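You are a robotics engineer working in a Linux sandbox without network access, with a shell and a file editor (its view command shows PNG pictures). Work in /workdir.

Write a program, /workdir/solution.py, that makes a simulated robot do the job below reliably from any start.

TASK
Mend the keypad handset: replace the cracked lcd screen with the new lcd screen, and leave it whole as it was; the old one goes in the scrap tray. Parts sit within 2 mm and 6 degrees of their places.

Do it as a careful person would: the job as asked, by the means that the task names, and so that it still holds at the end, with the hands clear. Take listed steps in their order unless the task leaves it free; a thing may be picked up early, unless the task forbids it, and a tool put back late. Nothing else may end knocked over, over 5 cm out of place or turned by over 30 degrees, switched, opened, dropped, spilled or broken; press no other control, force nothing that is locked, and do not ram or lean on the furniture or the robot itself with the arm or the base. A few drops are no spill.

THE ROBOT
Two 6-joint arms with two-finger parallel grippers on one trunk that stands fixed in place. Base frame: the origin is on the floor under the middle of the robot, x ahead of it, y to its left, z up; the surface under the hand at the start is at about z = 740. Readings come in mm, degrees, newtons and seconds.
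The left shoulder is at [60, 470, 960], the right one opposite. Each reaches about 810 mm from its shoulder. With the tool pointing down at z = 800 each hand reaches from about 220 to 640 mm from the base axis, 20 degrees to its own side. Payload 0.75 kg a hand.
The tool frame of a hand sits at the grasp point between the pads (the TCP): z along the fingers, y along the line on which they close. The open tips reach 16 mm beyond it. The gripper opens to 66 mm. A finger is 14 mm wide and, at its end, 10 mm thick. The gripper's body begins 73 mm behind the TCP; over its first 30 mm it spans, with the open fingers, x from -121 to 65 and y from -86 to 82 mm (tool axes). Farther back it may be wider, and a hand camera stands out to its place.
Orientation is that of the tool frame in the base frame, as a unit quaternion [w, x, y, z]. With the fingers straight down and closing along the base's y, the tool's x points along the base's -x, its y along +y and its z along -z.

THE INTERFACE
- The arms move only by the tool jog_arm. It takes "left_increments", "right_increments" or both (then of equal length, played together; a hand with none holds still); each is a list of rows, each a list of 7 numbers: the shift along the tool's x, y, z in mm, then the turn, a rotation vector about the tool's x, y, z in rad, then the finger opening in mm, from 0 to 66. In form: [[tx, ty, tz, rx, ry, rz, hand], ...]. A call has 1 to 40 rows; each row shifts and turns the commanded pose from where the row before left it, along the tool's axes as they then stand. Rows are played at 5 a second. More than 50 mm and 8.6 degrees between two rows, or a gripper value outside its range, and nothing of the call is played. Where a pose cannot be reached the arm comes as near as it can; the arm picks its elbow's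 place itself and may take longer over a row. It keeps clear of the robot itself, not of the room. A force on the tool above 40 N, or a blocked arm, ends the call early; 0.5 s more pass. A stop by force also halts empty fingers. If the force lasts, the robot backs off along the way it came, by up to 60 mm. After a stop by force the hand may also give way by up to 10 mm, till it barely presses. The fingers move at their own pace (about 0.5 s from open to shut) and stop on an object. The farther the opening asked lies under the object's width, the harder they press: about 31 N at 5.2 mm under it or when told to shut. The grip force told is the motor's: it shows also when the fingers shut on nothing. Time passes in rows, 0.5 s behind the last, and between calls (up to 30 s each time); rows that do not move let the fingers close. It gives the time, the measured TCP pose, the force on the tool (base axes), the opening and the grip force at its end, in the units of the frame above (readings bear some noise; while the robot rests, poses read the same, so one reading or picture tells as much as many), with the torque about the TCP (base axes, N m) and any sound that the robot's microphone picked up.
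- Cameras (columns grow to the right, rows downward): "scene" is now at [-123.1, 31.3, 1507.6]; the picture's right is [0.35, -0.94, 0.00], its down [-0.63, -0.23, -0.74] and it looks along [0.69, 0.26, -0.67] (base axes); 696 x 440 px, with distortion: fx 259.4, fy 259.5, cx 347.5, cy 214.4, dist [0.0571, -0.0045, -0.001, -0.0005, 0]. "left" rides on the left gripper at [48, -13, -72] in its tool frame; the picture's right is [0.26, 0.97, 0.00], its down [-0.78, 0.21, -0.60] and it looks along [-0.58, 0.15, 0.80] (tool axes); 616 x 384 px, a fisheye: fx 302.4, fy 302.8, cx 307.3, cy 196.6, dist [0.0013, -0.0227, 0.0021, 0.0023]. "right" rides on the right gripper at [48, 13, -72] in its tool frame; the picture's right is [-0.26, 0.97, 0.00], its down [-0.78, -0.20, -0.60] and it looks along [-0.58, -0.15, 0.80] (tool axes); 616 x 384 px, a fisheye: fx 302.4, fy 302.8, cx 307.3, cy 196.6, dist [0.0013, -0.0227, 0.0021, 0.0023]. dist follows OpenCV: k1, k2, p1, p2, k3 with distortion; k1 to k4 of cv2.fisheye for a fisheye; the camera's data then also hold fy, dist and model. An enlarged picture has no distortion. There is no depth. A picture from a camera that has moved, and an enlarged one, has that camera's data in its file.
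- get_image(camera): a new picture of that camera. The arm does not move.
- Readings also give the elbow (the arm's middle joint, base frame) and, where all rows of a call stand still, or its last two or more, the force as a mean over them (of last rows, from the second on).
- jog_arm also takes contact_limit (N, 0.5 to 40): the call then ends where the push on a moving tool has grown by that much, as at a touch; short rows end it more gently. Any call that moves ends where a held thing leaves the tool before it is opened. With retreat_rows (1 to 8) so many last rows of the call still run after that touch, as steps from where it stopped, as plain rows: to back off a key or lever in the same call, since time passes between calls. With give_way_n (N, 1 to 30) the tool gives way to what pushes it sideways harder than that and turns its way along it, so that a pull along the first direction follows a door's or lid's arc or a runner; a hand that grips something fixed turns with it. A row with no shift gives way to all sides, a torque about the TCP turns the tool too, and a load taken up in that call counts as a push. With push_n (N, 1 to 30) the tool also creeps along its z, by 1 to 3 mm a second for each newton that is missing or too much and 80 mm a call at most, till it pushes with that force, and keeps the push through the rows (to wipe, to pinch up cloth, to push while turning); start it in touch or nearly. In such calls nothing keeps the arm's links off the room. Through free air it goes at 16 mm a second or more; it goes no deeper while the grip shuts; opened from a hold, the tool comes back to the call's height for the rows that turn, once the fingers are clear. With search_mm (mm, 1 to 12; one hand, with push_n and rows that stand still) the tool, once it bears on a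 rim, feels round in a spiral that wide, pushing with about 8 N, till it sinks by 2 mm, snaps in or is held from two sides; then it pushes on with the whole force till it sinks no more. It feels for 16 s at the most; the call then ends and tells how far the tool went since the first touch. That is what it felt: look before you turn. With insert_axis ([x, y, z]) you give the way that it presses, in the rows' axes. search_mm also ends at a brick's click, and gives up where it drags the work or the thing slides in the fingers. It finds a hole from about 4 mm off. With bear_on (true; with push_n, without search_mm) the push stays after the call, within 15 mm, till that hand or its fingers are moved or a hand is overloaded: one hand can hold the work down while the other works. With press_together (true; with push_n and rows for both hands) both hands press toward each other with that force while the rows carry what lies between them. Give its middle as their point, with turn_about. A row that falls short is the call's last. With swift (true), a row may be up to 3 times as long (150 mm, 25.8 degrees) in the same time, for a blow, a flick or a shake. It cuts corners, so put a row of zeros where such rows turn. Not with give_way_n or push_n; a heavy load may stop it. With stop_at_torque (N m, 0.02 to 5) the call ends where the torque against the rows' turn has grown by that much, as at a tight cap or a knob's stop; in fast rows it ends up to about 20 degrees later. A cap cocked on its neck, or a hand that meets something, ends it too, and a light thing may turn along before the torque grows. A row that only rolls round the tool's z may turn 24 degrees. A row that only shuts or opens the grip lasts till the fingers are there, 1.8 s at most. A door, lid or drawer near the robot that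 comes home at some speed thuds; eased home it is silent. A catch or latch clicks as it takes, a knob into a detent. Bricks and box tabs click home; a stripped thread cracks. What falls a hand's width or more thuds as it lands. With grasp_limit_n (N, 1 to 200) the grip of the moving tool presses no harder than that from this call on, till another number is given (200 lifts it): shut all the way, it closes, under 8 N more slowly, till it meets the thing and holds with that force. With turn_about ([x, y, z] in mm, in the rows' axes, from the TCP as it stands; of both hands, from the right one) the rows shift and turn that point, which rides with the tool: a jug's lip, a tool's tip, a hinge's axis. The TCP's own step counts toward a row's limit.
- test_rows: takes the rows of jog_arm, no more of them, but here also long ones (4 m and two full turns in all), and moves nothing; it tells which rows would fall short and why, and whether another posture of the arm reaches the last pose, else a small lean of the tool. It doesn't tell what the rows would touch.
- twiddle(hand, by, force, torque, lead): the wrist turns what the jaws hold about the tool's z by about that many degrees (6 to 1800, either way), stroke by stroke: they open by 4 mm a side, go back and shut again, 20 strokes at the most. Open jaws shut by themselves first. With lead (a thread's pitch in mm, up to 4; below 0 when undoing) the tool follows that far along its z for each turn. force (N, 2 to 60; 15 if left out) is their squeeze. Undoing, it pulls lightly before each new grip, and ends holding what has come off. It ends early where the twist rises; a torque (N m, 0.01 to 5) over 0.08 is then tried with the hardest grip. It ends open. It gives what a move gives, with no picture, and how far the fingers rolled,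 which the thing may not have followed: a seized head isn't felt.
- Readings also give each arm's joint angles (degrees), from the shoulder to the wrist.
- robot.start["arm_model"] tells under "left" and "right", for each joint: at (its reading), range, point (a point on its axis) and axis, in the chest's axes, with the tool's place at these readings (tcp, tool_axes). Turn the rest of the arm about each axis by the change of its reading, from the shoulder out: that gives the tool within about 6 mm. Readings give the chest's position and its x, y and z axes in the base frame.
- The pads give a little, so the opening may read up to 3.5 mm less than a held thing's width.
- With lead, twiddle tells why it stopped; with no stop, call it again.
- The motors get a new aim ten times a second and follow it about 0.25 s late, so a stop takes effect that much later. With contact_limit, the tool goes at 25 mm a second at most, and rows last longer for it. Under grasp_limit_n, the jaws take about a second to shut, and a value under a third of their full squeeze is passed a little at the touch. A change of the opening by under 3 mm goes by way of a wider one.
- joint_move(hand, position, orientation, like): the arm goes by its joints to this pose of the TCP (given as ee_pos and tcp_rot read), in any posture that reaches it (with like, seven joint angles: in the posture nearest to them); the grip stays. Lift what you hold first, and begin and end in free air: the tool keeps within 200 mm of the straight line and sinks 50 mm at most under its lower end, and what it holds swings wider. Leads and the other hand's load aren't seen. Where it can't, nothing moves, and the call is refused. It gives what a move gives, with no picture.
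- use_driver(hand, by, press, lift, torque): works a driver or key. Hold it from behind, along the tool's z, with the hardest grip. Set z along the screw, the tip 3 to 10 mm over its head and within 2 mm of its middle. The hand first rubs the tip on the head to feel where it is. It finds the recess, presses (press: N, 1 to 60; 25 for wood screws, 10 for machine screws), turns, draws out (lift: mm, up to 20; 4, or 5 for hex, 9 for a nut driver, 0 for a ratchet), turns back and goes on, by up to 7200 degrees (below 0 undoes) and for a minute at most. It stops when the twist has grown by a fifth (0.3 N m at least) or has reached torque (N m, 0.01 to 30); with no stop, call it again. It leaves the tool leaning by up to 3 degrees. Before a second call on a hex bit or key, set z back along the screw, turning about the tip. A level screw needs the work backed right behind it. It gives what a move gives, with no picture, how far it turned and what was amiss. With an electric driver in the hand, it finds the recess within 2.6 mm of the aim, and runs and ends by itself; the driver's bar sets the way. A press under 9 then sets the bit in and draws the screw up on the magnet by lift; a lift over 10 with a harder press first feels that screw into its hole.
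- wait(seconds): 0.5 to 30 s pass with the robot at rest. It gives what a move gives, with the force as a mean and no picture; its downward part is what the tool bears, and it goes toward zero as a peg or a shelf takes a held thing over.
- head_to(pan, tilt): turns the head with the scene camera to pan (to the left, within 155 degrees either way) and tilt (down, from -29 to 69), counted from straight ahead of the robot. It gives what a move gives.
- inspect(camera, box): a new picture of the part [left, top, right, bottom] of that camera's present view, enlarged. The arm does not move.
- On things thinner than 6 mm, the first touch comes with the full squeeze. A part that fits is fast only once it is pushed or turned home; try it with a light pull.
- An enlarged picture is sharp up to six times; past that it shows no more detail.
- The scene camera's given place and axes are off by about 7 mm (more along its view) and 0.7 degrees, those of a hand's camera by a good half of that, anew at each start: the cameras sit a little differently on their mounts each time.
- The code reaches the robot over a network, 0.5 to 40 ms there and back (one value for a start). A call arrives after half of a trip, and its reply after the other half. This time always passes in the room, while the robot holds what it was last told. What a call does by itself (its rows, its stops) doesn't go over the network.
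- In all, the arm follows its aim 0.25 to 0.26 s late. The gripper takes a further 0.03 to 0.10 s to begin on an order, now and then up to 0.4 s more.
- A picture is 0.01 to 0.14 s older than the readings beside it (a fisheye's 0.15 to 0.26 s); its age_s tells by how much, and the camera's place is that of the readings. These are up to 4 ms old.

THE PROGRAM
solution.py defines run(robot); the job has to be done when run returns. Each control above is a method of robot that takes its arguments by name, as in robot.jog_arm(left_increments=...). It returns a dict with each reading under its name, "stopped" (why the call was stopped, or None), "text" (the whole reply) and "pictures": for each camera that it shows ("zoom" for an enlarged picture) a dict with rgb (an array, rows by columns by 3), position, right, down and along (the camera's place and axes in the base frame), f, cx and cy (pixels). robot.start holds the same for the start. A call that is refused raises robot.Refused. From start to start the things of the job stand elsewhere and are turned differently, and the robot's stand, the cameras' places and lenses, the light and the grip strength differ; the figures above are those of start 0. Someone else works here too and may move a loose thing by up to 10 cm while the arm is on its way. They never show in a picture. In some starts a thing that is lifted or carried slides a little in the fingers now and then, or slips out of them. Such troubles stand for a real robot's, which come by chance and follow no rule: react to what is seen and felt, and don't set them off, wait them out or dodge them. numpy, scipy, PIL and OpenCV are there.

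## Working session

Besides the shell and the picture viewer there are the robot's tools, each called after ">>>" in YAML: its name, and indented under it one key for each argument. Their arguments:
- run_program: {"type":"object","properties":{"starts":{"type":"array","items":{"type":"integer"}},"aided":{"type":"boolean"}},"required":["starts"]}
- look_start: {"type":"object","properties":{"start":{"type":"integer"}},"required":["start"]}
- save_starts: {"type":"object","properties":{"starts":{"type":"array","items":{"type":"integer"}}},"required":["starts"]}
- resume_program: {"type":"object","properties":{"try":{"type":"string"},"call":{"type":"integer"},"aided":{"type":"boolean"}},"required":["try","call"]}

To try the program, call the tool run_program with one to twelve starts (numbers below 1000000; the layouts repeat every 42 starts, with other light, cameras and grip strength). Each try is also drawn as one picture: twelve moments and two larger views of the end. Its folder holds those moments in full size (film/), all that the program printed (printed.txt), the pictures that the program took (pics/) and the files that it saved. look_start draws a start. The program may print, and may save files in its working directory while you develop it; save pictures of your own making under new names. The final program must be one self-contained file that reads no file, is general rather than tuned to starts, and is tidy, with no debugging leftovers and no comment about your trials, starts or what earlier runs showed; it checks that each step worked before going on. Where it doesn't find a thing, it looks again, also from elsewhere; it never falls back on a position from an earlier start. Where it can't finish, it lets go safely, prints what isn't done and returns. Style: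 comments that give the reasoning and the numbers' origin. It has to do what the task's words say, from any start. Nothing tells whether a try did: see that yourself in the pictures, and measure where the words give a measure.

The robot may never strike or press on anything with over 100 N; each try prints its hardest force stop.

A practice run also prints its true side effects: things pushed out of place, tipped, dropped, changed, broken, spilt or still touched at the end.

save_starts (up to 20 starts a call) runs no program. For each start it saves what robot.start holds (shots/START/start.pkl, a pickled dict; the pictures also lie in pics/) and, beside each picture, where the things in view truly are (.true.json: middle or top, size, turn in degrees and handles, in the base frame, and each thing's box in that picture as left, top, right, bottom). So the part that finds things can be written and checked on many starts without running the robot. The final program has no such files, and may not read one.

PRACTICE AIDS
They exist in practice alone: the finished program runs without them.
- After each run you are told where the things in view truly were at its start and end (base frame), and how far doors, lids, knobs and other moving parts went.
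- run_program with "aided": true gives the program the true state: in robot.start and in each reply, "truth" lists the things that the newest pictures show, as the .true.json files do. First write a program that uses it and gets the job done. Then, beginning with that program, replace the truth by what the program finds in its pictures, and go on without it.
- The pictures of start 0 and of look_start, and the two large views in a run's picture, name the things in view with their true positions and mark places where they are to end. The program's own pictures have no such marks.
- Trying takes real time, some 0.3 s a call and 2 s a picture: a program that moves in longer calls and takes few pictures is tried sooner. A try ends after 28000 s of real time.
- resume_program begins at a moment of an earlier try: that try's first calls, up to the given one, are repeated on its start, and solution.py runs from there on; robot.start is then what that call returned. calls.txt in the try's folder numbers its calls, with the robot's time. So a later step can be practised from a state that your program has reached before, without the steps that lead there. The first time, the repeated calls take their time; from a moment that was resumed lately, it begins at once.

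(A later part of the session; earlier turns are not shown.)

```bash
cd /workdir; wc dev/core.py dev/things.py dev/job.py; cat dev/core.py
```

```text
  606  3576 27425 dev/core.py
  192  1064  8488 dev/things.py
  670  3508 32020 dev/job.py
 1468  8148 67933 total
import re
from itertools import product

import cv2
import numpy as np
from scipy.ndimage import gaussian_filter1d
from scipy.spatial.transform import Rotation

inv = np.linalg.inv
norm = np.linalg.norm


class Trouble(Exception):
    """A step could not be done or did not pass its check."""


def note(*words, **things):
    pass


# ---------------------------------------------------------------- poses

def pose(x=0.0, y=0.0, z=0.0, roll=0.0, pitch=0.0, yaw=0.0):
    """A 4 x 4 pose from mm and degrees."""
    T = np.eye(4)
    T[:3, :3] = Rotation.from_euler("xyz", [roll, pitch, yaw], degrees=True).as_matrix()
    T[:3, 3] = x, y, z
    return T


def from_vector(v):
    """A pose from a shift (mm) and a rotation vector (degrees)."""
    T = np.eye(4)
    T[:3, :3] = Rotation.from_rotvec(v[3:], degrees=True).as_matrix()
    T[:3, 3] = v[:3]
    return T


def to_vector(T):
    return np.r_[T[:3, 3], Rotation.from_matrix(T[:3, :3]).as_rotvec(degrees=True)]


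def gap(A, B):
    """Shift and turn that take pose A to pose B, along the axes that both are given in."""
    turn = Rotation.from_matrix(B[:3, :3] @ A[:3, :3].T).as_rotvec(degrees=True)
    return np.r_[B[:3, 3] - A[:3, 3], turn]


def moved(T, v):
    """Pose T shifted and turned about its own origin by v, along the outer axes."""
    M = from_vector(np.r_[v, np.zeros(6 - len(v))])
    M[:3, :3] = M[:3, :3] @ T[:3, :3]
    M[:3, 3] += T[:3, 3]
    return M


def raised(T, dz):
    return moved(T, [0.0, 0.0, dz])


def apply(T, points):
    return np.asarray(points, float) @ T[:3, :3].T + T[:3, 3]


def yaw_of(T):
    return np.degrees(np.arctan2(T[1, 0], T[0, 0]))


def levelled(T):
    return pose(*T[:3, 3], yaw=yaw_of(T))


def tilt_of(T):
    return np.degrees(np.arccos(min(abs(T[2, 2]), 1.0)))


def camera_pose(picture):
    T = np.eye(4)
    axes = np.stack([picture["right"], picture["down"], picture["along"]], axis=1)
    T[:3, :3] = Rotation.from_matrix(axes).as_matrix()
    T[:3, 3] = picture["position"]
    return T


# ---------------------------------------------------------------- edges in pictures

BRIGHT = np.array([1, 1, 1]) / 3.0
RED = np.array([1.0, -0.5, -0.5])
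BLUE = np.array([-1.0, 0.0, 1.0])
YELLOW = np.array([0.3, 0.7, -1.0])
ORANGE = np.array([1.0, 0.0, -1.0])
GREEN = np.array([-0.5, 1.0, -0.5])
ANY = np.zeros(3)


def line(a, b, colour, piece=5.0):
    """Edge pieces (start, end, colour) from a to b; the colour is stronger on their left."""
    a, b = np.array(a, float), np.array(b, float)
    count = max(1, int(round(norm(b - a) / piece)))
    ends = a + np.linspace(0, 1, count + 1)[:, None] * (b - a)
    return np.c_[ends[:-1], ends[1:], np.tile(colour, (count, 1))]


def rectangle(x0, x1, y0, y1, z, colour, corner=1.0, piece=5.0, sides="rfln"):
    """The right, far, left and near side of a level rectangle with the colour inside."""
    c = corner
    ends = {"r": ((x0 + c, y0, z), (x1 - c, y0, z)), "f": ((x1, y0 + c, z), (x1, y1 - c, z)),
            "l": ((x1 - c, y1, z), (x0 + c, y1, z)), "n": ((x0, y1 - c, z), (x0, y0 + c, z))}
    return np.vstack([line(*ends[s], colour, piece) for s in sides] + [np.zeros((0, 9))])


def facing(eye, x0, x1, y0, y1):
    """The sides of an upright box whose outer walls show from eye, and the others."""
    shows = {"r": eye[1] < y0, "f": eye[0] > x1, "l": eye[1] > y1, "n": eye[0] < x0}
    return [s for s in shows if shows[s]], [s for s in shows if not shows[s]]


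def pixels(picture, points):
    """Where points given in the camera's axes show in the picture."""
    x, y, z = np.moveaxis(points, -1, 0)
    if picture.get("model") == "fisheye":
        radius = np.maximum(np.hypot(x, y), 1e-9)
        angle = np.arctan2(radius, z)
        scale = angle * np.polyval([*picture["dist"][::-1], 1.0], angle ** 2) / radius
    else:
        scale = 1.0 / np.maximum(z, 1.0)
        if picture.get("model") == "radial":
            k1, k2 = picture["dist"][:2]
            scale = scale * np.polyval([k2, k1, 1.0], np.minimum((x * x + y * y) * scale ** 2, 4.0))
    return np.stack([picture["f"] * x * scale + picture["cx"],
                     picture.get("fy", picture["f"]) * y * scale + picture["cy"]], axis=-1)


def prepare(picture, solids=()):
    """The picture with its colours as numbers and a map of where the view is clear.

    solids: (corners, windows) of things in the way, in the camera's axes; a window is a list of
    outlines, and shows what lies inside all of them."""
    def hull(points):
        spots = np.clip(pixels(picture, points), -20000, 20000).astype(np.int32)
        return cv2.fillConvexPoly(np.zeros(clear.shape, np.uint8), cv2.convexHull(spots), 1)

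    clear = np.pad(np.ones(np.subtract(picture["rgb"].shape[:2], 8), np.float32), 4)
    for corners, windows in solids:
        hidden = hull(corners)
        for outlines in windows:
            hidden &= 1 - np.min([hull(points) for points in outlines], axis=0)
        clear[hidden > 0] = 0
    return {**picture, "colours": picture["rgb"].astype(np.float32), "clear": clear}


def sample(image, spots):
    spots = np.clip(spots, -9, 9999).astype(np.float32)
    return cv2.remap(image, spots[..., 0], spots[..., 1], cv2.INTER_LINEAR, borderMode=cv2.BORDER_REPLICATE)


def piece_pixels(picture, T, edges):
    """Both ends of each piece in the picture, and its normal toward the coloured side."""
    a, b = pixels(picture, apply(T, edges[:, :3])), pixels(picture, apply(T, edges[:, 3:6]))
    along = (b - a) / np.maximum(norm(b - a, axis=1), 1e-6)[:, None]
    return a, b, np.c_[along[:, 1], -along[:, 0]]


def measure_edges(picture, T, edges, reach):
    """For each piece the best edge within reach pixels across it, and whether there is one.

    The edge is chosen on the logarithm of the colours, which ignores shade and colour cast, and
    placed on the plain colours, where blur spreads it evenly to both sides."""
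    a, b, normal = piece_pixels(picture, T, edges)
    across = np.arange(-np.ceil(reach) - 5, np.ceil(reach) + 5.1, 0.5)
    spots = a[:, None] + np.linspace(0.05, 0.95, 9)[None, :, None] * (b - a)[:, None]
    grid = (spots[:, :, None] + across[:, None] * normal[:, None, None]).reshape(-1, len(across), 2)
    profile = sample(picture["colours"], grid).reshape(len(edges), 9, -1, 3).mean(axis=1)
    step = 5 * gaussian_filter1d(np.log(profile + 12), 2.0, axis=1, order=1)
    score = (step * edges[:, None, 6:9]).sum(axis=2)
    unsigned = ~edges[:, 6:9].any(axis=1)
    score[unsigned] = np.abs(step[unsigned]).mean(axis=2)
    peak = np.zeros(score.shape, bool)
    peak[:, 1:-1] = (score[:, 1:-1] >= score[:, :-2]) & (score[:, 1:-1] >= score[:, 2:])
    merit = score * peak * (np.abs(across) <= reach) * np.exp(-0.5 * (across / reach) ** 2)
    clear = sample(picture["clear"], grid).reshape(len(edges), 9, -1).mean(axis=1) > 0.7
    merit *= clear
    rows, best = np.arange(len(edges)), merit.argmax(axis=1)
    found = merit[rows, best] > 0.035
    slope = gaussian_filter1d(profile, 1.6, axis=1, order=1)
    slope = (slope * slope[rows, best][:, None]).sum(axis=2)
    near = np.clip(best[:, None] + np.arange(-3, 4), 1, len(across) - 2)
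    best = near[rows, slope[rows[:, None], near].argmax(axis=1)]
    lo, mid, hi = (slope[rows, best + k] for k in (-1, 0, 1))
    offset = across[best] + np.clip(0.25 * (lo - hi) / np.minimum(lo - 2 * mid + hi, -1e-9), -0.5, 0.5)
    return (a + b) / 2 + offset[:, None] * normal, found, clear[:, len(across) // 2]


def misses(picture, T, edges, spots):
    a, _, normal = piece_pixels(picture, T, edges)
    return ((spots - a) * normal).sum(axis=1)


def count_edges(picture, T, edges):
    """How many pieces have an edge of the picture within a pixel."""
    if len(edges) == 0:
        return 0
    spots, found, _ = measure_edges(picture, T, edges, 3.0)
    return int((found & (np.abs(misses(picture, T, edges, spots)) < 1.0)).sum())


class Fit:
    """A thing's pose in the camera's axes, and how well its edges bear that out."""

    def __init__(self, T, hits, shown, spread):
        self.T, self.hits, self.shown, self.spread = T, hits, shown, spread
        self.share = hits / max(shown, 1)
        self.signs = 0

    def merit(self):
        return self.hits + self.signs


def fit_edges(views, guess, slack, reach):
    """Moves the guessed pose till the model's edges lie on those of the pictures.

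    views: (picture, edges as a function of the pose) for pictures from one camera place.
    slack: how far the guess may be off, along and about the thing's own axes (mm, degrees).
    reach: the first search width in mm; it narrows to three pixels."""
    slack = np.maximum(np.array(slack, float), 1e-3)
    widest = max(3.0, reach * views[0][0]["f"] / norm(guess[:3, 3]))
    v = np.zeros(6)
    for width in [*np.geomspace(widest, 3.0, 2 + int(2.5 * np.log(widest / 3))), 3.0]:
        T = guess @ from_vector(v)
        seen = []
        for picture, model in views:
            edges = model(T)
            if len(edges) < 4:
                return Fit(guess, 0, 0, slack)
            spots, found, inside = measure_edges(picture, T, edges, width)
            seen.append((picture, edges[found], spots[found], (inside | found).sum()))

        def errors(u):
            return np.concatenate([misses(p, guess @ from_vector(u), e, s) for p, e, s, _ in seen])

        r = errors(v)
        J = np.stack([(errors(v + 0.01 * d) - r) / 0.01 for d in np.eye(6)], axis=1)
        scale, step = width / 6, np.zeros(6)
        for loosen in (4, 2, 1, 1, 1, 1):
            weight = 1 / ((loosen * scale) ** 2 + (r + J @ step) ** 2)
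            weight *= weight * (loosen * scale) ** 2
            H = J.T @ (weight[:, None] * J) + np.diag(slack ** -2)
            step = np.linalg.solve(H, -J.T @ (weight * r) - v / slack ** 2)
        v = v + step
    hits = int((np.abs(errors(v)) < 1.0).sum())
    return Fit(guess @ from_vector(v), hits, sum(s[3] for s in seen), np.sqrt(np.diag(inv(H))))


def rectify(picture, T, xs, ys, z):
    """The picture redrawn on the level z of frame T (camera's axes); NaN where it shows nothing."""
    points = apply(T, np.stack(np.meshgrid(xs, ys, [z], indexing="ij"), axis=-1)[:, :, 0])
    spots = pixels(picture, points)
    blur = 0.4 * (xs[1] - xs[0]) * picture["f"] / norm(points.mean(axis=(0, 1)))
    clear = np.where(picture["clear"] > 0, np.float32(1), np.float32(0))
    weight = sample(cv2.GaussianBlur(clear, (0, 0), max(blur, 0.3)), spots)[..., None]
    rgb = sample(cv2.GaussianBlur(picture["colours"] * clear[..., None], (0, 0), max(blur, 0.3)), spots)
    return rgb / np.maximum(weight, 1e-3), weight[..., 0] > 0.5


def edge_field(rgb, clear, colour):
    """Vectors up to 1 long across the edges of that colour; for any colour, at twice the angle."""
    gx, gy = np.gradient(np.log(rgb + 12), axis=(0, 1))
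    inner = cv2.erode(clear.astype(np.uint8), np.ones((3, 3), np.uint8))[..., None]
    gx, gy = (cv2.GaussianBlur(g * inner, (5, 5), 0.9) for g in (gx, gy))
    if any(colour):
        gx, gy = gx @ np.float32(colour), gy @ np.float32(colour)
        return np.array([gx, gy]) / np.sqrt(gx ** 2 + gy ** 2 + 0.04 ** 2)
    return np.array([gx ** 2 - gy ** 2, 2 * gx * gy]).mean(axis=3) / ((gx ** 2 + gy ** 2).mean(axis=2) + 0.04 ** 2)


def search(picture, guess, edges, radius, turn, step, count):
    """The likeliest poses within radius mm and turn degrees of the guess, in its own plane."""
    middles = (edges[:, :2] + edges[:, 3:5]) / 2
    normals = np.arctan2(edges[:, 4] - edges[:, 1], edges[:, 3] - edges[:, 0]) + np.pi / 2
    size = norm(middles, axis=1).max()
    n, m = int(radius / step) + 1, int(size / step) + 2
    axis = step * np.arange(-n - m, n + m + 1)
    kinds, kind = np.unique(edges[:, [2, 6, 7, 8]], axis=0, return_inverse=True)
    levels = {z: rectify(picture, guess, axis, axis, z) for z in set(kinds[:, 0])}
    fields = [edge_field(*levels[z], colour) for z, *colour in kinds]
    power = np.where(edges[:, 6:9].any(axis=1), 1, 2)
    best, yaws = np.full((2 * n + 1, 2 * n + 1), -np.inf), np.zeros((2 * n + 1, 2 * n + 1))
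    for yaw in np.linspace(-turn, turn, 1 + 2 * int(np.ceil(np.radians(turn) * size / (1.5 * step)))):
        score = np.zeros(best.shape, np.float32)
        cells = np.rint(middles @ pose(yaw=yaw)[:2, :2].T / step).astype(int) + m
        angles = np.float32(power * (normals + np.radians(yaw)))
        for (i, j), nx, ny, k in zip(cells, np.cos(angles), np.sin(angles), kind.ravel()):
            gx, gy = fields[k][:, i:i + 2 * n + 1, j:j + 2 * n + 1]
            score += nx * gx + ny * gy
        yaws[score > best] = yaw
        best = np.maximum(best, score)
    poses = []
    for _ in range(count):
        i, j = np.unravel_index(best.argmax(), best.shape)
        poses.append(guess @ pose((i - n) * step, (j - n) * step, yaw=yaws[i, j]))
        best[max(i - 2, 0):i + 3, max(j - 2, 0):j + 3] = -np.inf
    return poses


# ---------------------------------------------------------------- the arms

TIP = pose(3.7, 0, 15.0)
FINGER_SKEW = 4.25


def finger_outlines(opening):
    """For each finger: its side, three corners of its tip and the ways of its outline from there."""
    skew = pose(pitch=FINGER_SKEW)
    for side in (-1, 1):
        y = side * (opening / 2 - 0.18)
        yield side, *apply(skew, [(4.9, y, 0), (-4.9, y, 0), (4.9, y + side * 2.46, 0),
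                                  (-0.28, side * 0.098, -1), (0.28, side * 0.44, -1)])


def finger_edges(opening):
    """The fingers' outline as their own camera sees it, in the frame of the tips."""
    pieces = []
    for side, near, far, outer, back, out in finger_outlines(opening):
        pieces += [line(0.85 * near + 0.15 * far, 0.15 * near + 0.85 * far, -side * BRIGHT, 2.3),
                   line(far + 2 * back, far + 40 * back, -side * BRIGHT, 4),
                   line(outer + 2 * out, outer + 28 * out, side * BRIGHT, 3.6)]
    return np.vstack(pieces)


def finger_solids(opening, T):
    return [(apply(T, [near, far, outer, far + 60 * back, outer + 45 * out]), [])
            for _, near, far, outer, back, out in finger_outlines(opening)]


def hand_points(opening):
    """Points on the fingers and on the gripper's body, in the frame of the tips."""
    fingers = [(x * (7 + 0.2 * up), y * (opening / 2 + out * (10 + 0.2 * up)), -up)
               for up, x, y, out in product((0, 5, 10, 20, 30, 45), (-1, 0, 1), (-1, 1), (0, 0.33, 0.67, 1))]
    return np.array(fingers + list(product(np.linspace(-125, 61, 8), np.linspace(-60, 60, 5), [-88])))


def hand_pose(lean, x=0.0, y=0.0, z=0.0):
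    """The tips over a part's frame: closing across it, the fingers leaning ahead along its x."""
    return pose(x, y, z, pitch=180 - lean)


def hand_numbers(T):
    """The tips' pose as place, lean about x and y, and heading."""
    lean = Rotation.align_vectors([T[:3, 2]], [[0, 0, -1.0]])[0]
    heading = yaw_of(-lean.inv().as_matrix() @ T[:3, :3])
    return np.r_[T[:3, 3], lean.as_rotvec(degrees=True)[:2], heading]


def from_hand_numbers(v):
    return moved(pose(*v[:3], pitch=180, yaw=v[5]), [0, 0, 0, v[3], v[4]])


class Chain:
    """Kinematics of one arm, from the joint angles (degrees) to the fingertips."""
    JOINTS = [0, 1, 3, 4, 5, 6]

    def __init__(self, model, chest):
        self.at = np.array(model["at"])[self.JOINTS]
        self.range = np.array(model["range"])[self.JOINTS]
        self.points = np.array(model["point"])[self.JOINTS] + chest
        self.axes = np.array(model["axis"])[self.JOINTS]
        self.axes /= norm(self.axes, axis=1)[:, None]
        tool = np.eye(4)
        tool[:3, :3] = Rotation.from_matrix(np.transpose(model["tool_axes"])).as_matrix()
        tool[:3, 3] = np.add(model["tcp"], chest)
        self.home = tool @ TIP
        self.shoulder = self.points[1]
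        self.wrist = apply(inv(self.home), self.points[4])

    def forward(self, q):
        """The tips' pose, and its change for a degree of each joint."""
        turns = Rotation.from_rotvec(self.axes * (q - self.at)[:, None], degrees=True).as_matrix()
        T, axes, points = np.eye(4), [], []
        for axis, point, turn in zip(self.axes, self.points, turns):
            axes.append(T[:3, :3] @ axis)
            points.append(apply(T, point))
            link = np.eye(4)
            link[:3, :3], link[:3, 3] = turn, point - turn @ point
            T = T @ link
        T = T @ self.home
        return T, np.vstack([np.radians(np.cross(axes, T[:3, 3] - np.array(points)).T), np.transpose(axes)])

    def inverse(self, T, q):
        for _ in range(60):
            at, J = self.forward(q)
            step = np.linalg.solve(J.T @ J + 1e-4 * np.eye(6), J.T @ gap(at, T))
            q = q + step * min(1.0, 10 / max(np.abs(step).max(), 1e-9))
            q[2] = max(q[2], 15.0)
            if np.abs(step).max() < 1e-4:
                break
        return q


class Arm:
    FRICTION = np.array([0.33, 0.75, 0.45, 0.25, 0.2, 0.3])

    def __init__(self, robot, side, sounds):
        self.robot, self.side, self.sounds = robot, side, sounds
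        start = robot.start
        self.chain = Chain(start["arm_model"][side], np.array(start["chest position"]))
        self.lens = start["pictures"][side]
        self.twist, self.shift = np.eye(4), np.zeros(3)
        self.read(start)
        self.command = self.reading
        self.grip = float(np.clip(self.opening, 0, 66))
        self.camera = inv(self.reading) @ camera_pose(self.lens)
        self.calibrated = False
        self.load = None
        self.sag = np.array([0, -1.0, -0.6, -0.2, 0, 0])
        self.way = np.zeros(6)
        self.landings = 0

    def read(self, reply):
        w, x, y, z = reply[self.side + "_tcp_rot"]
        tool = np.eye(4)
        tool[:3, :3] = Rotation.from_quat([x, y, z, w]).as_matrix()
        tool[:3, 3] = reply[self.side + "_ee_pos"]
        told = np.array(reply[self.side + "_joint angles"])[Chain.JOINTS]
        at, J = self.chain.forward(told)
        weight = np.array([1, 1, 1, 0.6, 0.6, 0.6])
        A = np.vstack([J * weight[:, None], np.eye(6)])
        self.q = told + np.linalg.lstsq(A, np.r_[gap(at, tool @ TIP) * weight, np.zeros(6)], rcond=None)[0]
        self.reading = self.chain.forward(self.q)[0]
        self.opening = reply[self.side + "_opening"]
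        self.force = np.array(reply[self.side + "_force"])
        self.heard = re.findall("snap|pop", str(reply.get("heard", "")))
        self.sounds += self.heard

    @property
    def tips(self):
        return moved(self.reading @ self.twist, self.shift)

    @property
    def eye(self):
        return self.tips @ self.camera

    def joints_for(self, tips, near=None):
        return self.chain.inverse(moved(tips, -self.shift) @ inv(self.twist), self.q if near is None else near)

    def reaches(self, T):
        """Whether the tips get to T, and 30 mm above it, with the elbow bent and the joints off their stops."""
        chain = self.chain
        wrist = apply(raised(T, 30) @ inv(self.twist), chain.wrist) - self.shift
        if norm(wrist - chain.shoulder) > min(550 + 1.4 * tilt_of(T), 590) or abs(hand_numbers(T)[5]) > 115:
            return False
        q = self.joints_for(T, chain.at)
        return np.all((chain.range[:, 0] + 2.5 < q) & (q < chain.range[:, 1] - 2.5))

    def outward(self, T):
        """A level frame at T whose x points away from the shoulder."""
        way = T[:2, 3] - self.chain.shoulder[:2]
        return pose(*T[:3, 3], yaw=np.degrees(np.arctan2(way[1], way[0])))

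    def least_lean(self, T):
        """The least lean of the fingers with which the tips get to frame T."""
        return next((lean for lean in np.arange(FINGER_SKEW, 60) if self.reaches(T @ hand_pose(lean))), 60)

    def aim(self, q, way=0.0):
        """The command under which the joints rest at q, or slide to it in the given ways."""
        return self.chain.forward(q + self.sag + way * self.FRICTION)[0]

    def send(self, aims, grip=None, **options):
        """Sends the command through the given poses, one row or more for each."""
        if grip is not None:
            self.grip = float(grip)
        rows, tool = [], self.command @ inv(TIP)
        for aim in aims:
            way = gap(tool, aim @ inv(TIP))
            for left in range(int(max(norm(way[:3]) / 45, norm(way[3:]) / 8)) + 1, 0, -1):
                v = to_vector(inv(tool) @ aim @ inv(TIP)) / left
                shift, turn = np.round(v[:3], 1), np.round(np.radians(v[3:]), 3)
                tool = tool @ from_vector(np.r_[shift, np.degrees(turn)])
                rows.append([*shift.tolist(), *turn.tolist(), self.grip])
        self.command = tool @ TIP
        for k in range(0, len(rows), 40):
            reply = self.robot.jog_arm(**{self.side + "_increments": rows[k:k + 40]}, **options)
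            self.read(reply)
            if reply["stopped"] or "out of reach" in reply["text"]:
                self.command = self.reading
                raise Trouble(f"the {self.side} arm was stopped: {reply['stopped'] or 'out of reach'}")

    def run_joints(self, poses, gain, rest, **options):
        """Drives the tips through the poses, each joint pushed through its friction the way it has to go."""
        path, way, aims = [self.q], np.zeros(6), []
        for T in poses:
            path.append(self.joints_for(T, path[-1]))
            way = np.clip(way + (path[-1] - path[-2]) / 0.1, -1, 1)
            aims += [self.aim(q, way) for q in path[-1 if aims else 0:]]
        self.way = way * (0.3 if rest else 1.0)
        self.send(aims + aims[-1:] + [self.aim(path[-1], self.way)] * (2 * rest), **options)
        self.sag += gain * np.abs(way) * np.clip(path[-1] - self.q, -1.0, 1.0)

    def move(self, target, step=25.0, free=True, rest=True, **options):
        """Moves the tips straight to target, step mm a row, slower over the last rows."""
        start = hand_numbers(self.tips)
        way = hand_numbers(target) - start
        count = int(max(norm(way[:3]) / step, norm(way[3:]) / 6)) + 1
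        shares = np.r_[1:count, count - np.array([0.5, 0.15, 0, 0] if step > 10 else [0, 0])] / count
        self.run_joints([from_hand_numbers(start + way * share) for share in shares], 0.7 * free, rest, **options)
        self.landings = 0

    def land(self, target, free=True):
        """Comes down on target, always in the same way."""
        radial = self.outward(target)[:3, 0]
        J = self.chain.forward(self.q)[1]
        tilts = [np.r_[0, 0, 0, 1.6 * np.cross(radial, [0, 0, 1]) + roll * radial] for roll in (1.4, -1.4)]
        tilt = max(tilts, key=lambda v: (np.abs(np.linalg.solve(J, v))[[0, 3]] * [3, 1]).min())
        poses = [raised(self.tips, max(target[2, 3] + 12 - self.tips[2, 3], 0))]
        poses += [moved(raised(target, height), share * tilt) for height, share in
                  [(14, 2), (14, 2), (10.5, 1.6), (7.5, 1.25), (5, 0.95), (3, 0.65), (1.5, 0.35), (0, 0)]]
        self.landings += free
        self.run_joints(poses, free * max(1 / max(self.landings, 1), 0.3), False)
        return gap(target, self.tips)

    def land_within(self, target, sideways, height, tries):
        for _ in range(tries):
            error = self.land(target)
            note("land", error)
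            if norm(error[:2]) < sideways and abs(error[2]) < height:
                return True
        return False

    def pressing(self, q, depth, shift, way=1.0, wobble=0j):
        """The command that presses the tips depth mm down from joints q and shifts them by the wrist alone."""
        J = self.chain.forward(q)[1]
        step = np.array([0, 1.0, 0.9, 0, 0, 0]) * depth / -J[2, 1]
        step[3:5] = np.linalg.solve(J[:2, 3:5], shift) + [wobble.real, wobble.imag]
        return self.aim(q + step, np.array([0, way, 0, 0, 0, 0]))

    def stir(self, shift, depth):
        """Presses down while the tips spiral round a point that is shift away."""
        spiral = np.r_[np.linspace(0.35, 0.6, 16) * np.exp(1j * np.pi / 4 * np.arange(16)), 0, 0]
        self.send([self.pressing(self.q, depth, shift, 0.75, wobble) for wobble in spiral])

    def nudge(self, shift, depth):
        """Presses down and pushes sideways, harder each time, till the tips have gone by shift or a latch snaps."""
        q, start, unit = self.q, self.tips, shift / max(norm(shift), 1e-6)
        for extra in (0.4, 1.2, 2.0, 2.8):
            self.send([self.pressing(q, depth, shift + extra * unit)] * 2)
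            if "snap" in self.heard or gap(start, self.tips)[:2] @ unit > norm(shift):
                return

    def close(self):
        """Shuts the fingers, softly at first; shoulder and elbow are kept from creeping on after a landing."""
        q = self.chain.inverse(self.command, self.q) - self.way * self.FRICTION * [0, 1, 1, 0, 0, 0]
        self.send([self.chain.forward(q)[0]] * 3, 0, grasp_limit_n=7)
        self.set_grip(0, grasp_limit_n=200)

    def place(self, q):
        """Goes by the joints, which also tells exactly what pose is commanded."""
        aim = self.aim(q)
        tool = aim @ inv(TIP)
        x, y, z, w = Rotation.from_matrix(tool[:3, :3]).as_quat().tolist()
        try:
            self.read(self.robot.joint_move(hand=self.side, position=tool[:3, 3].tolist(), orientation=[w, x, y, z],
                                            like=np.insert(q, 2, 0).tolist()))
            self.command = aim
        except self.robot.Refused:
            note("refused")
            pass

    def off(self, target):
        return norm(target[:3, 3] - self.tips[:3, 3])

    def holds(self, width):
        return -3.5 < self.opening - width < 1.0

    def set_grip(self, opening, **options):
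        self.send([self.command] * 3, opening, **options)

    def photo(self, points, margin=8):
        """An enlarged picture of the hand's camera that holds the given points."""
        spots = pixels(self.lens, apply(inv(self.eye), points))
        size = np.array(self.lens["rgb"].shape[1::-1])
        lo = np.clip(spots.min(axis=0) - margin, [70, 0], size - [170, 100])
        hi = np.clip(spots.max(axis=0) + margin, lo + 100, size - [70, 0])
        return self.robot.inspect(camera=self.side, box=[int(v) for v in (*lo, *hi)])["pictures"]["zoom"]

    def calibrate(self):
        """Finds the camera's true place from the fingers, seen at two openings."""
        views = []
        for opening in (66, 40):
            self.set_grip(opening)
            edges = finger_edges(self.opening)
            views.append((prepare(self.photo(apply(self.tips, edges[:, :3]), 20)), lambda T, e=edges: e))
        best = Fit(None, 0, 0, None)
        for start in sorted(product((-8, -4, 0, 4, 8), (-8, -4, 0, 4, 8), (-6, 0, 6)), key=norm):
            fit = fit_edges(views, inv(self.camera) @ pose(*start), [4, 4, 4, 0.3, 0.3, 0.3], 3.0)
            best = max(best, fit, key=Fit.merit)
            if best.share > 0.85:
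                break
        note("calibrated", best.hits, best.shown)
        if best.share > 0.7:
            self.camera, self.calibrated = inv(best.T), True

    def level_by(self, T):
        """Takes T, a level thing in the camera's axes, to correct the hand's read tilt."""
        up = (self.reading @ self.camera @ T)[:3, 2]
        fix = Rotation.align_vectors([[0, 0, 1.0]], [up])[0].as_matrix()
        self.twist = np.eye(4)
        self.twist[:3, :3] = self.reading[:3, :3].T @ fix @ self.reading[:3, :3]
```

```bash
cd /workdir; cat dev/things.py
```

```text
# ---------------------------------------------------------------- the things

TABLE = 740.0


def outline(eye, x, y, top, colour, corner, piece):
    """The top edges of an upright box that stand against the background, with no wall showing under them."""
    return rectangle(-x, x, -y, y, top, colour, corner, piece, facing(eye, -x, x, -y, y)[1])


def holder_edges(eye):
    return rectangle(-80.3, 80.3, -42, 42, -15.4, BLUE, 3, 8)


def body_edges(eye):
    return np.vstack([rectangle(-56, 56, -23.6, 23.6, -0.7, -BLUE, 9, 8, "lr"),
                      rectangle(-50, -6.15, -20, 20, 1.4, -GREEN, 3, 4, "f")])


def board_edges(eye):
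    return rectangle(-85, 85, -64.9, 64.9, -5, BLUE, 12, 8)


def tray_edges(eye):
    shown, hidden = facing(eye, -67, 67, -82, 82)
    return np.vstack([rectangle(-40, 40, -55, 55, 18, YELLOW, 10, 8, hidden),
                      rectangle(-35.5, 35.5, -50.5, 50.5, -4, YELLOW, 10, 8, shown)])


def front_edges(eye):
    return np.vstack([outline(eye, 57.9, 25.2, 5.8, RED, 12, 6),
                      rectangle(-48.6, -8.3, -18.45, 18.45, 5.8, -RED),
                      rectangle(4.65, 45.05, -16.5, 16.5, 5.8, -RED)])


def bezel_edges(eye):
    return np.vstack([outline(eye, 25.3, 20.3, 5.1, ANY, 2, 4), rectangle(-21.5, 21.5, -16.5, 16.5, 5.1, ANY, 2, 4)])


def bezel_walls(eye):
    shown = facing(eye, -25.3, 25.3, -20.3, 20.3)[0]
    opposite = ["lnrf"["rfln".index(side)] for side in shown]
    return np.vstack([rectangle(-25.3, 25.3, -20.3, 20.3, z, ANY, 2, 4, shown) for z in (0.3, 5.1)]
                     + [rectangle(-24.5, 24.5, -19.5, 19.5, 0.3, ANY, 5, 4, opposite)])


def lcd_edges(eye):
    return np.vstack([outline(eye, 23, 18, 4, BRIGHT, 4, 4),
                      rectangle(-18.1, 21.9, -16.5, 16.5, 4, -BRIGHT, 1, 4),
                      rectangle(-23, -19, -12, 12, 4, ORANGE, 0.7, 4, "rfl")])


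class Thing:
    """Something known by its edges and by the blocks (x, y, half length, half width, top) it is made of."""

    def __init__(self, name, edges, half, blocks, step):
        self.name, self.edges, self.half, self.blocks, self.step = name, edges, half, blocks, step

    def model(self, T):
        return self.edges(inv(T)[:3, 3])

    def corners(self, T, margin=0.0):
        x, y = np.add(self.half, margin)
        return apply(T, [(x, y, 0), (x, -y, 0), (-x, y, 0), (-x, -y, 0)])

    def fit(self, picture, guess, slack, reach=2.0):
        return fit_edges([(picture, self.model)], guess, slack, reach)

    def find(self, picture, guess, radius, turn, height=5.0, tilt=2.0, count=3):
        """The best fit within radius mm and turn degrees of the guess (camera's axes)."""
        poses = search(picture, guess, self.model(guess), radius, turn, self.step, count)
        slack = [2 * self.step, 2 * self.step, height, tilt, tilt, 3.0]
        return max((self.fit(picture, T, slack, 2.5 * self.step) for T in poses), key=Fit.merit)


class Site(Thing):
    """Something that stands on the table, its frame level mm above it; pose is where it was last seen."""

    def __init__(self, name, edges, half, level, blocks):
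        super().__init__(name, edges, half, blocks, 3.0)
        self.level = level
        self.pose = None


class Phone(Site):
    """The phone's body in its holder; once learnt, the signs on the keys sharpen its pose."""

    def __init__(self):
        super().__init__("phone holder", self.all_edges, (80, 42), 30,
                         [(0, 0, 80.3, 42, -15.4), (0, 0, 68, 24, -0.5), (-28, 0, 22, 20, 7)])
        self.closed = True
        self.signs = None

    def all_edges(self, eye):
        return np.vstack([holder_edges(eye), front_edges(eye) if self.closed else body_edges(eye)])

    def fit(self, picture, guess, slack, reach=2.0):
        fit = super().fit(picture, guess, slack, reach)
        if self.signs is None or picture["f"] < 2 * norm(guess[:3, 3]):
            return fit
        views = [(picture, self.model), (picture, lambda T: self.signs)]
        for start in (fit.T, guess, guess @ pose(z=1.5), guess @ pose(z=-1.5)):
            for T in search(picture, start, self.signs, 4.0, 1.0, 0.25, 2):
                fine = fit_edges(views, T, np.minimum(slack, [1, 1, 1, 0.3, 0.3, 0.5]), 0.5)
                signs = count_edges(picture, fine.T, self.signs)
                if signs > max(fit.signs, 0.45 * len(self.signs)):
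                    fit.T, fit.spread, fit.signs = fine.T, fine.spread, signs
            if fit.signs > 0.7 * len(self.signs):
                break
        return fit

    def learn_signs(self, picture, T):
        xs, ys = np.arange(-48, -9, 0.1), np.arange(-17, 17, 0.1)
        grey = rectify(picture, T, xs, ys, 7.0)[0].mean(axis=2)
        on_key = (np.abs((xs + 32.1) % 8 - 4) < 2.7)[:, None] & (np.abs((ys + 6.2) % 12.4 - 6.2) < 4)
        white = on_key & (grey > np.percentile(grey[on_key], [30, 99]).mean())
        pieces = []
        for contour in cv2.findContours(white.astype(np.uint8), cv2.RETR_LIST, cv2.CHAIN_APPROX_NONE)[0]:
            points = np.c_[xs[contour[:, 0, 1]], ys[contour[:, 0, 0]], np.full(len(contour), 7.0)]
            pieces += [np.r_[a, b, BRIGHT] for a, b in zip(points[::16], points[8::16]) if norm(a - b) > 0.7]
        if len(pieces) < 20:
            return
        edges = np.array(pieces)
        spots, found, _ = measure_edges(picture, T, edges, 3.0)
        a, b, _ = piece_pixels(picture, T, edges)
        rays = np.c_[(spots - [picture["cx"], picture["cy"]]) / picture["f"], np.ones(len(edges))] @ T[:3, :3]
        eye = inv(T)[:3, 3]
        shift = eye + rays * ((7.0 - eye[2]) / rays[:, 2:]) - (edges[:, :3] + edges[:, 3:6]) / 2
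        edges[:, [0, 1, 3, 4]] += shift[:, [0, 1, 0, 1]]
        self.signs = edges[found]


class Part(Thing):
    """A part of the phone: it lies at place, on a site or loose, or sits at held in the frame of the tips."""

    def __init__(self, name, edges, half, heights, windows, seat, rest, depth, rim, walls=None):
        super().__init__(name, edges, half, [(0, 0, *half, heights[1])], 1.0)
        self.heights, self.windows, self.seat, self.rest = heights, windows, seat, rest
        self.depth, self.rim, self.walls = depth, rim, walls
        self.site = self.place = self.held = self.grasp = None
        self.lost = False
        self.misses = []

    @property
    def pose(self):
        return self.site.pose @ self.place if self.site else self.place

    def fit(self, picture, guess, slack, reach=2.0):
        fit = super().fit(picture, guess, slack, reach)
        if self.walls:
            fit.signs = count_edges(picture, fit.T, self.walls(inv(fit.T)[:3, 3]))
        return fit

    def lies_at(self, T, site=None):
        self.site, self.place, self.lost = site, inv(site.pose) @ T if site else T, False

    def underside(self, T, inset=0.0):
        x, y = np.subtract(self.half, inset)
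        return apply(T, list(product(np.linspace(-x, x, 9), np.linspace(-y, y, 5), self.heights[:1])))

    def tipped(self):
        """By how many degrees the part has turned in the fingers."""
        return norm(gap(self.grasp.hand, inv(self.held))[3:])

    def tip_height(self):
        """The height of the fingertips' lowest corner in the held part's frame."""
        return apply(inv(self.held) @ pose(pitch=FINGER_SKEW), [(-4.9, 0, 0), (4.9, 0, 0)])[:, 2].min()

    def well_held(self):
        return self.tip_height() < self.heights[1] - 0.8 and self.tipped() < 8

    def solid(self, T, margin):
        """What the part hides when it is at T, give or take margin mm."""
        def window(x0, x1, y, z):
            return apply(T, [(x, side * (y - margin), z) for x in (x0 + margin, x1 - margin) for side in (-1, 1)])

        corners = np.vstack([self.corners(T @ pose(z=z), margin) for z in self.heights])
        return corners, [[window(x0, x1, y, z) for z in (under, self.heights[1])] for x0, x1, y, under in self.windows]


class Grasp:
    """A way to take a part: hand is the tips' pose in the part's frame."""

    def __init__(self, arm, part, lean, turn, offset):
        self.arm, self.kind = arm, (arm, turn, offset)
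        self.straight, self.direct = turn == 0, False
        self.width = 2 * part.half[turn % 180 == 0]
        corner = 4.9 * np.sin(np.radians(lean - FINGER_SKEW))
        depth = part.depth if part.site else max(part.depth, part.heights[0] + 0.7)
        self.hand = pose(yaw=turn) @ hand_pose(lean, offset + 0.8 * corner, 0, depth + abs(corner))
```

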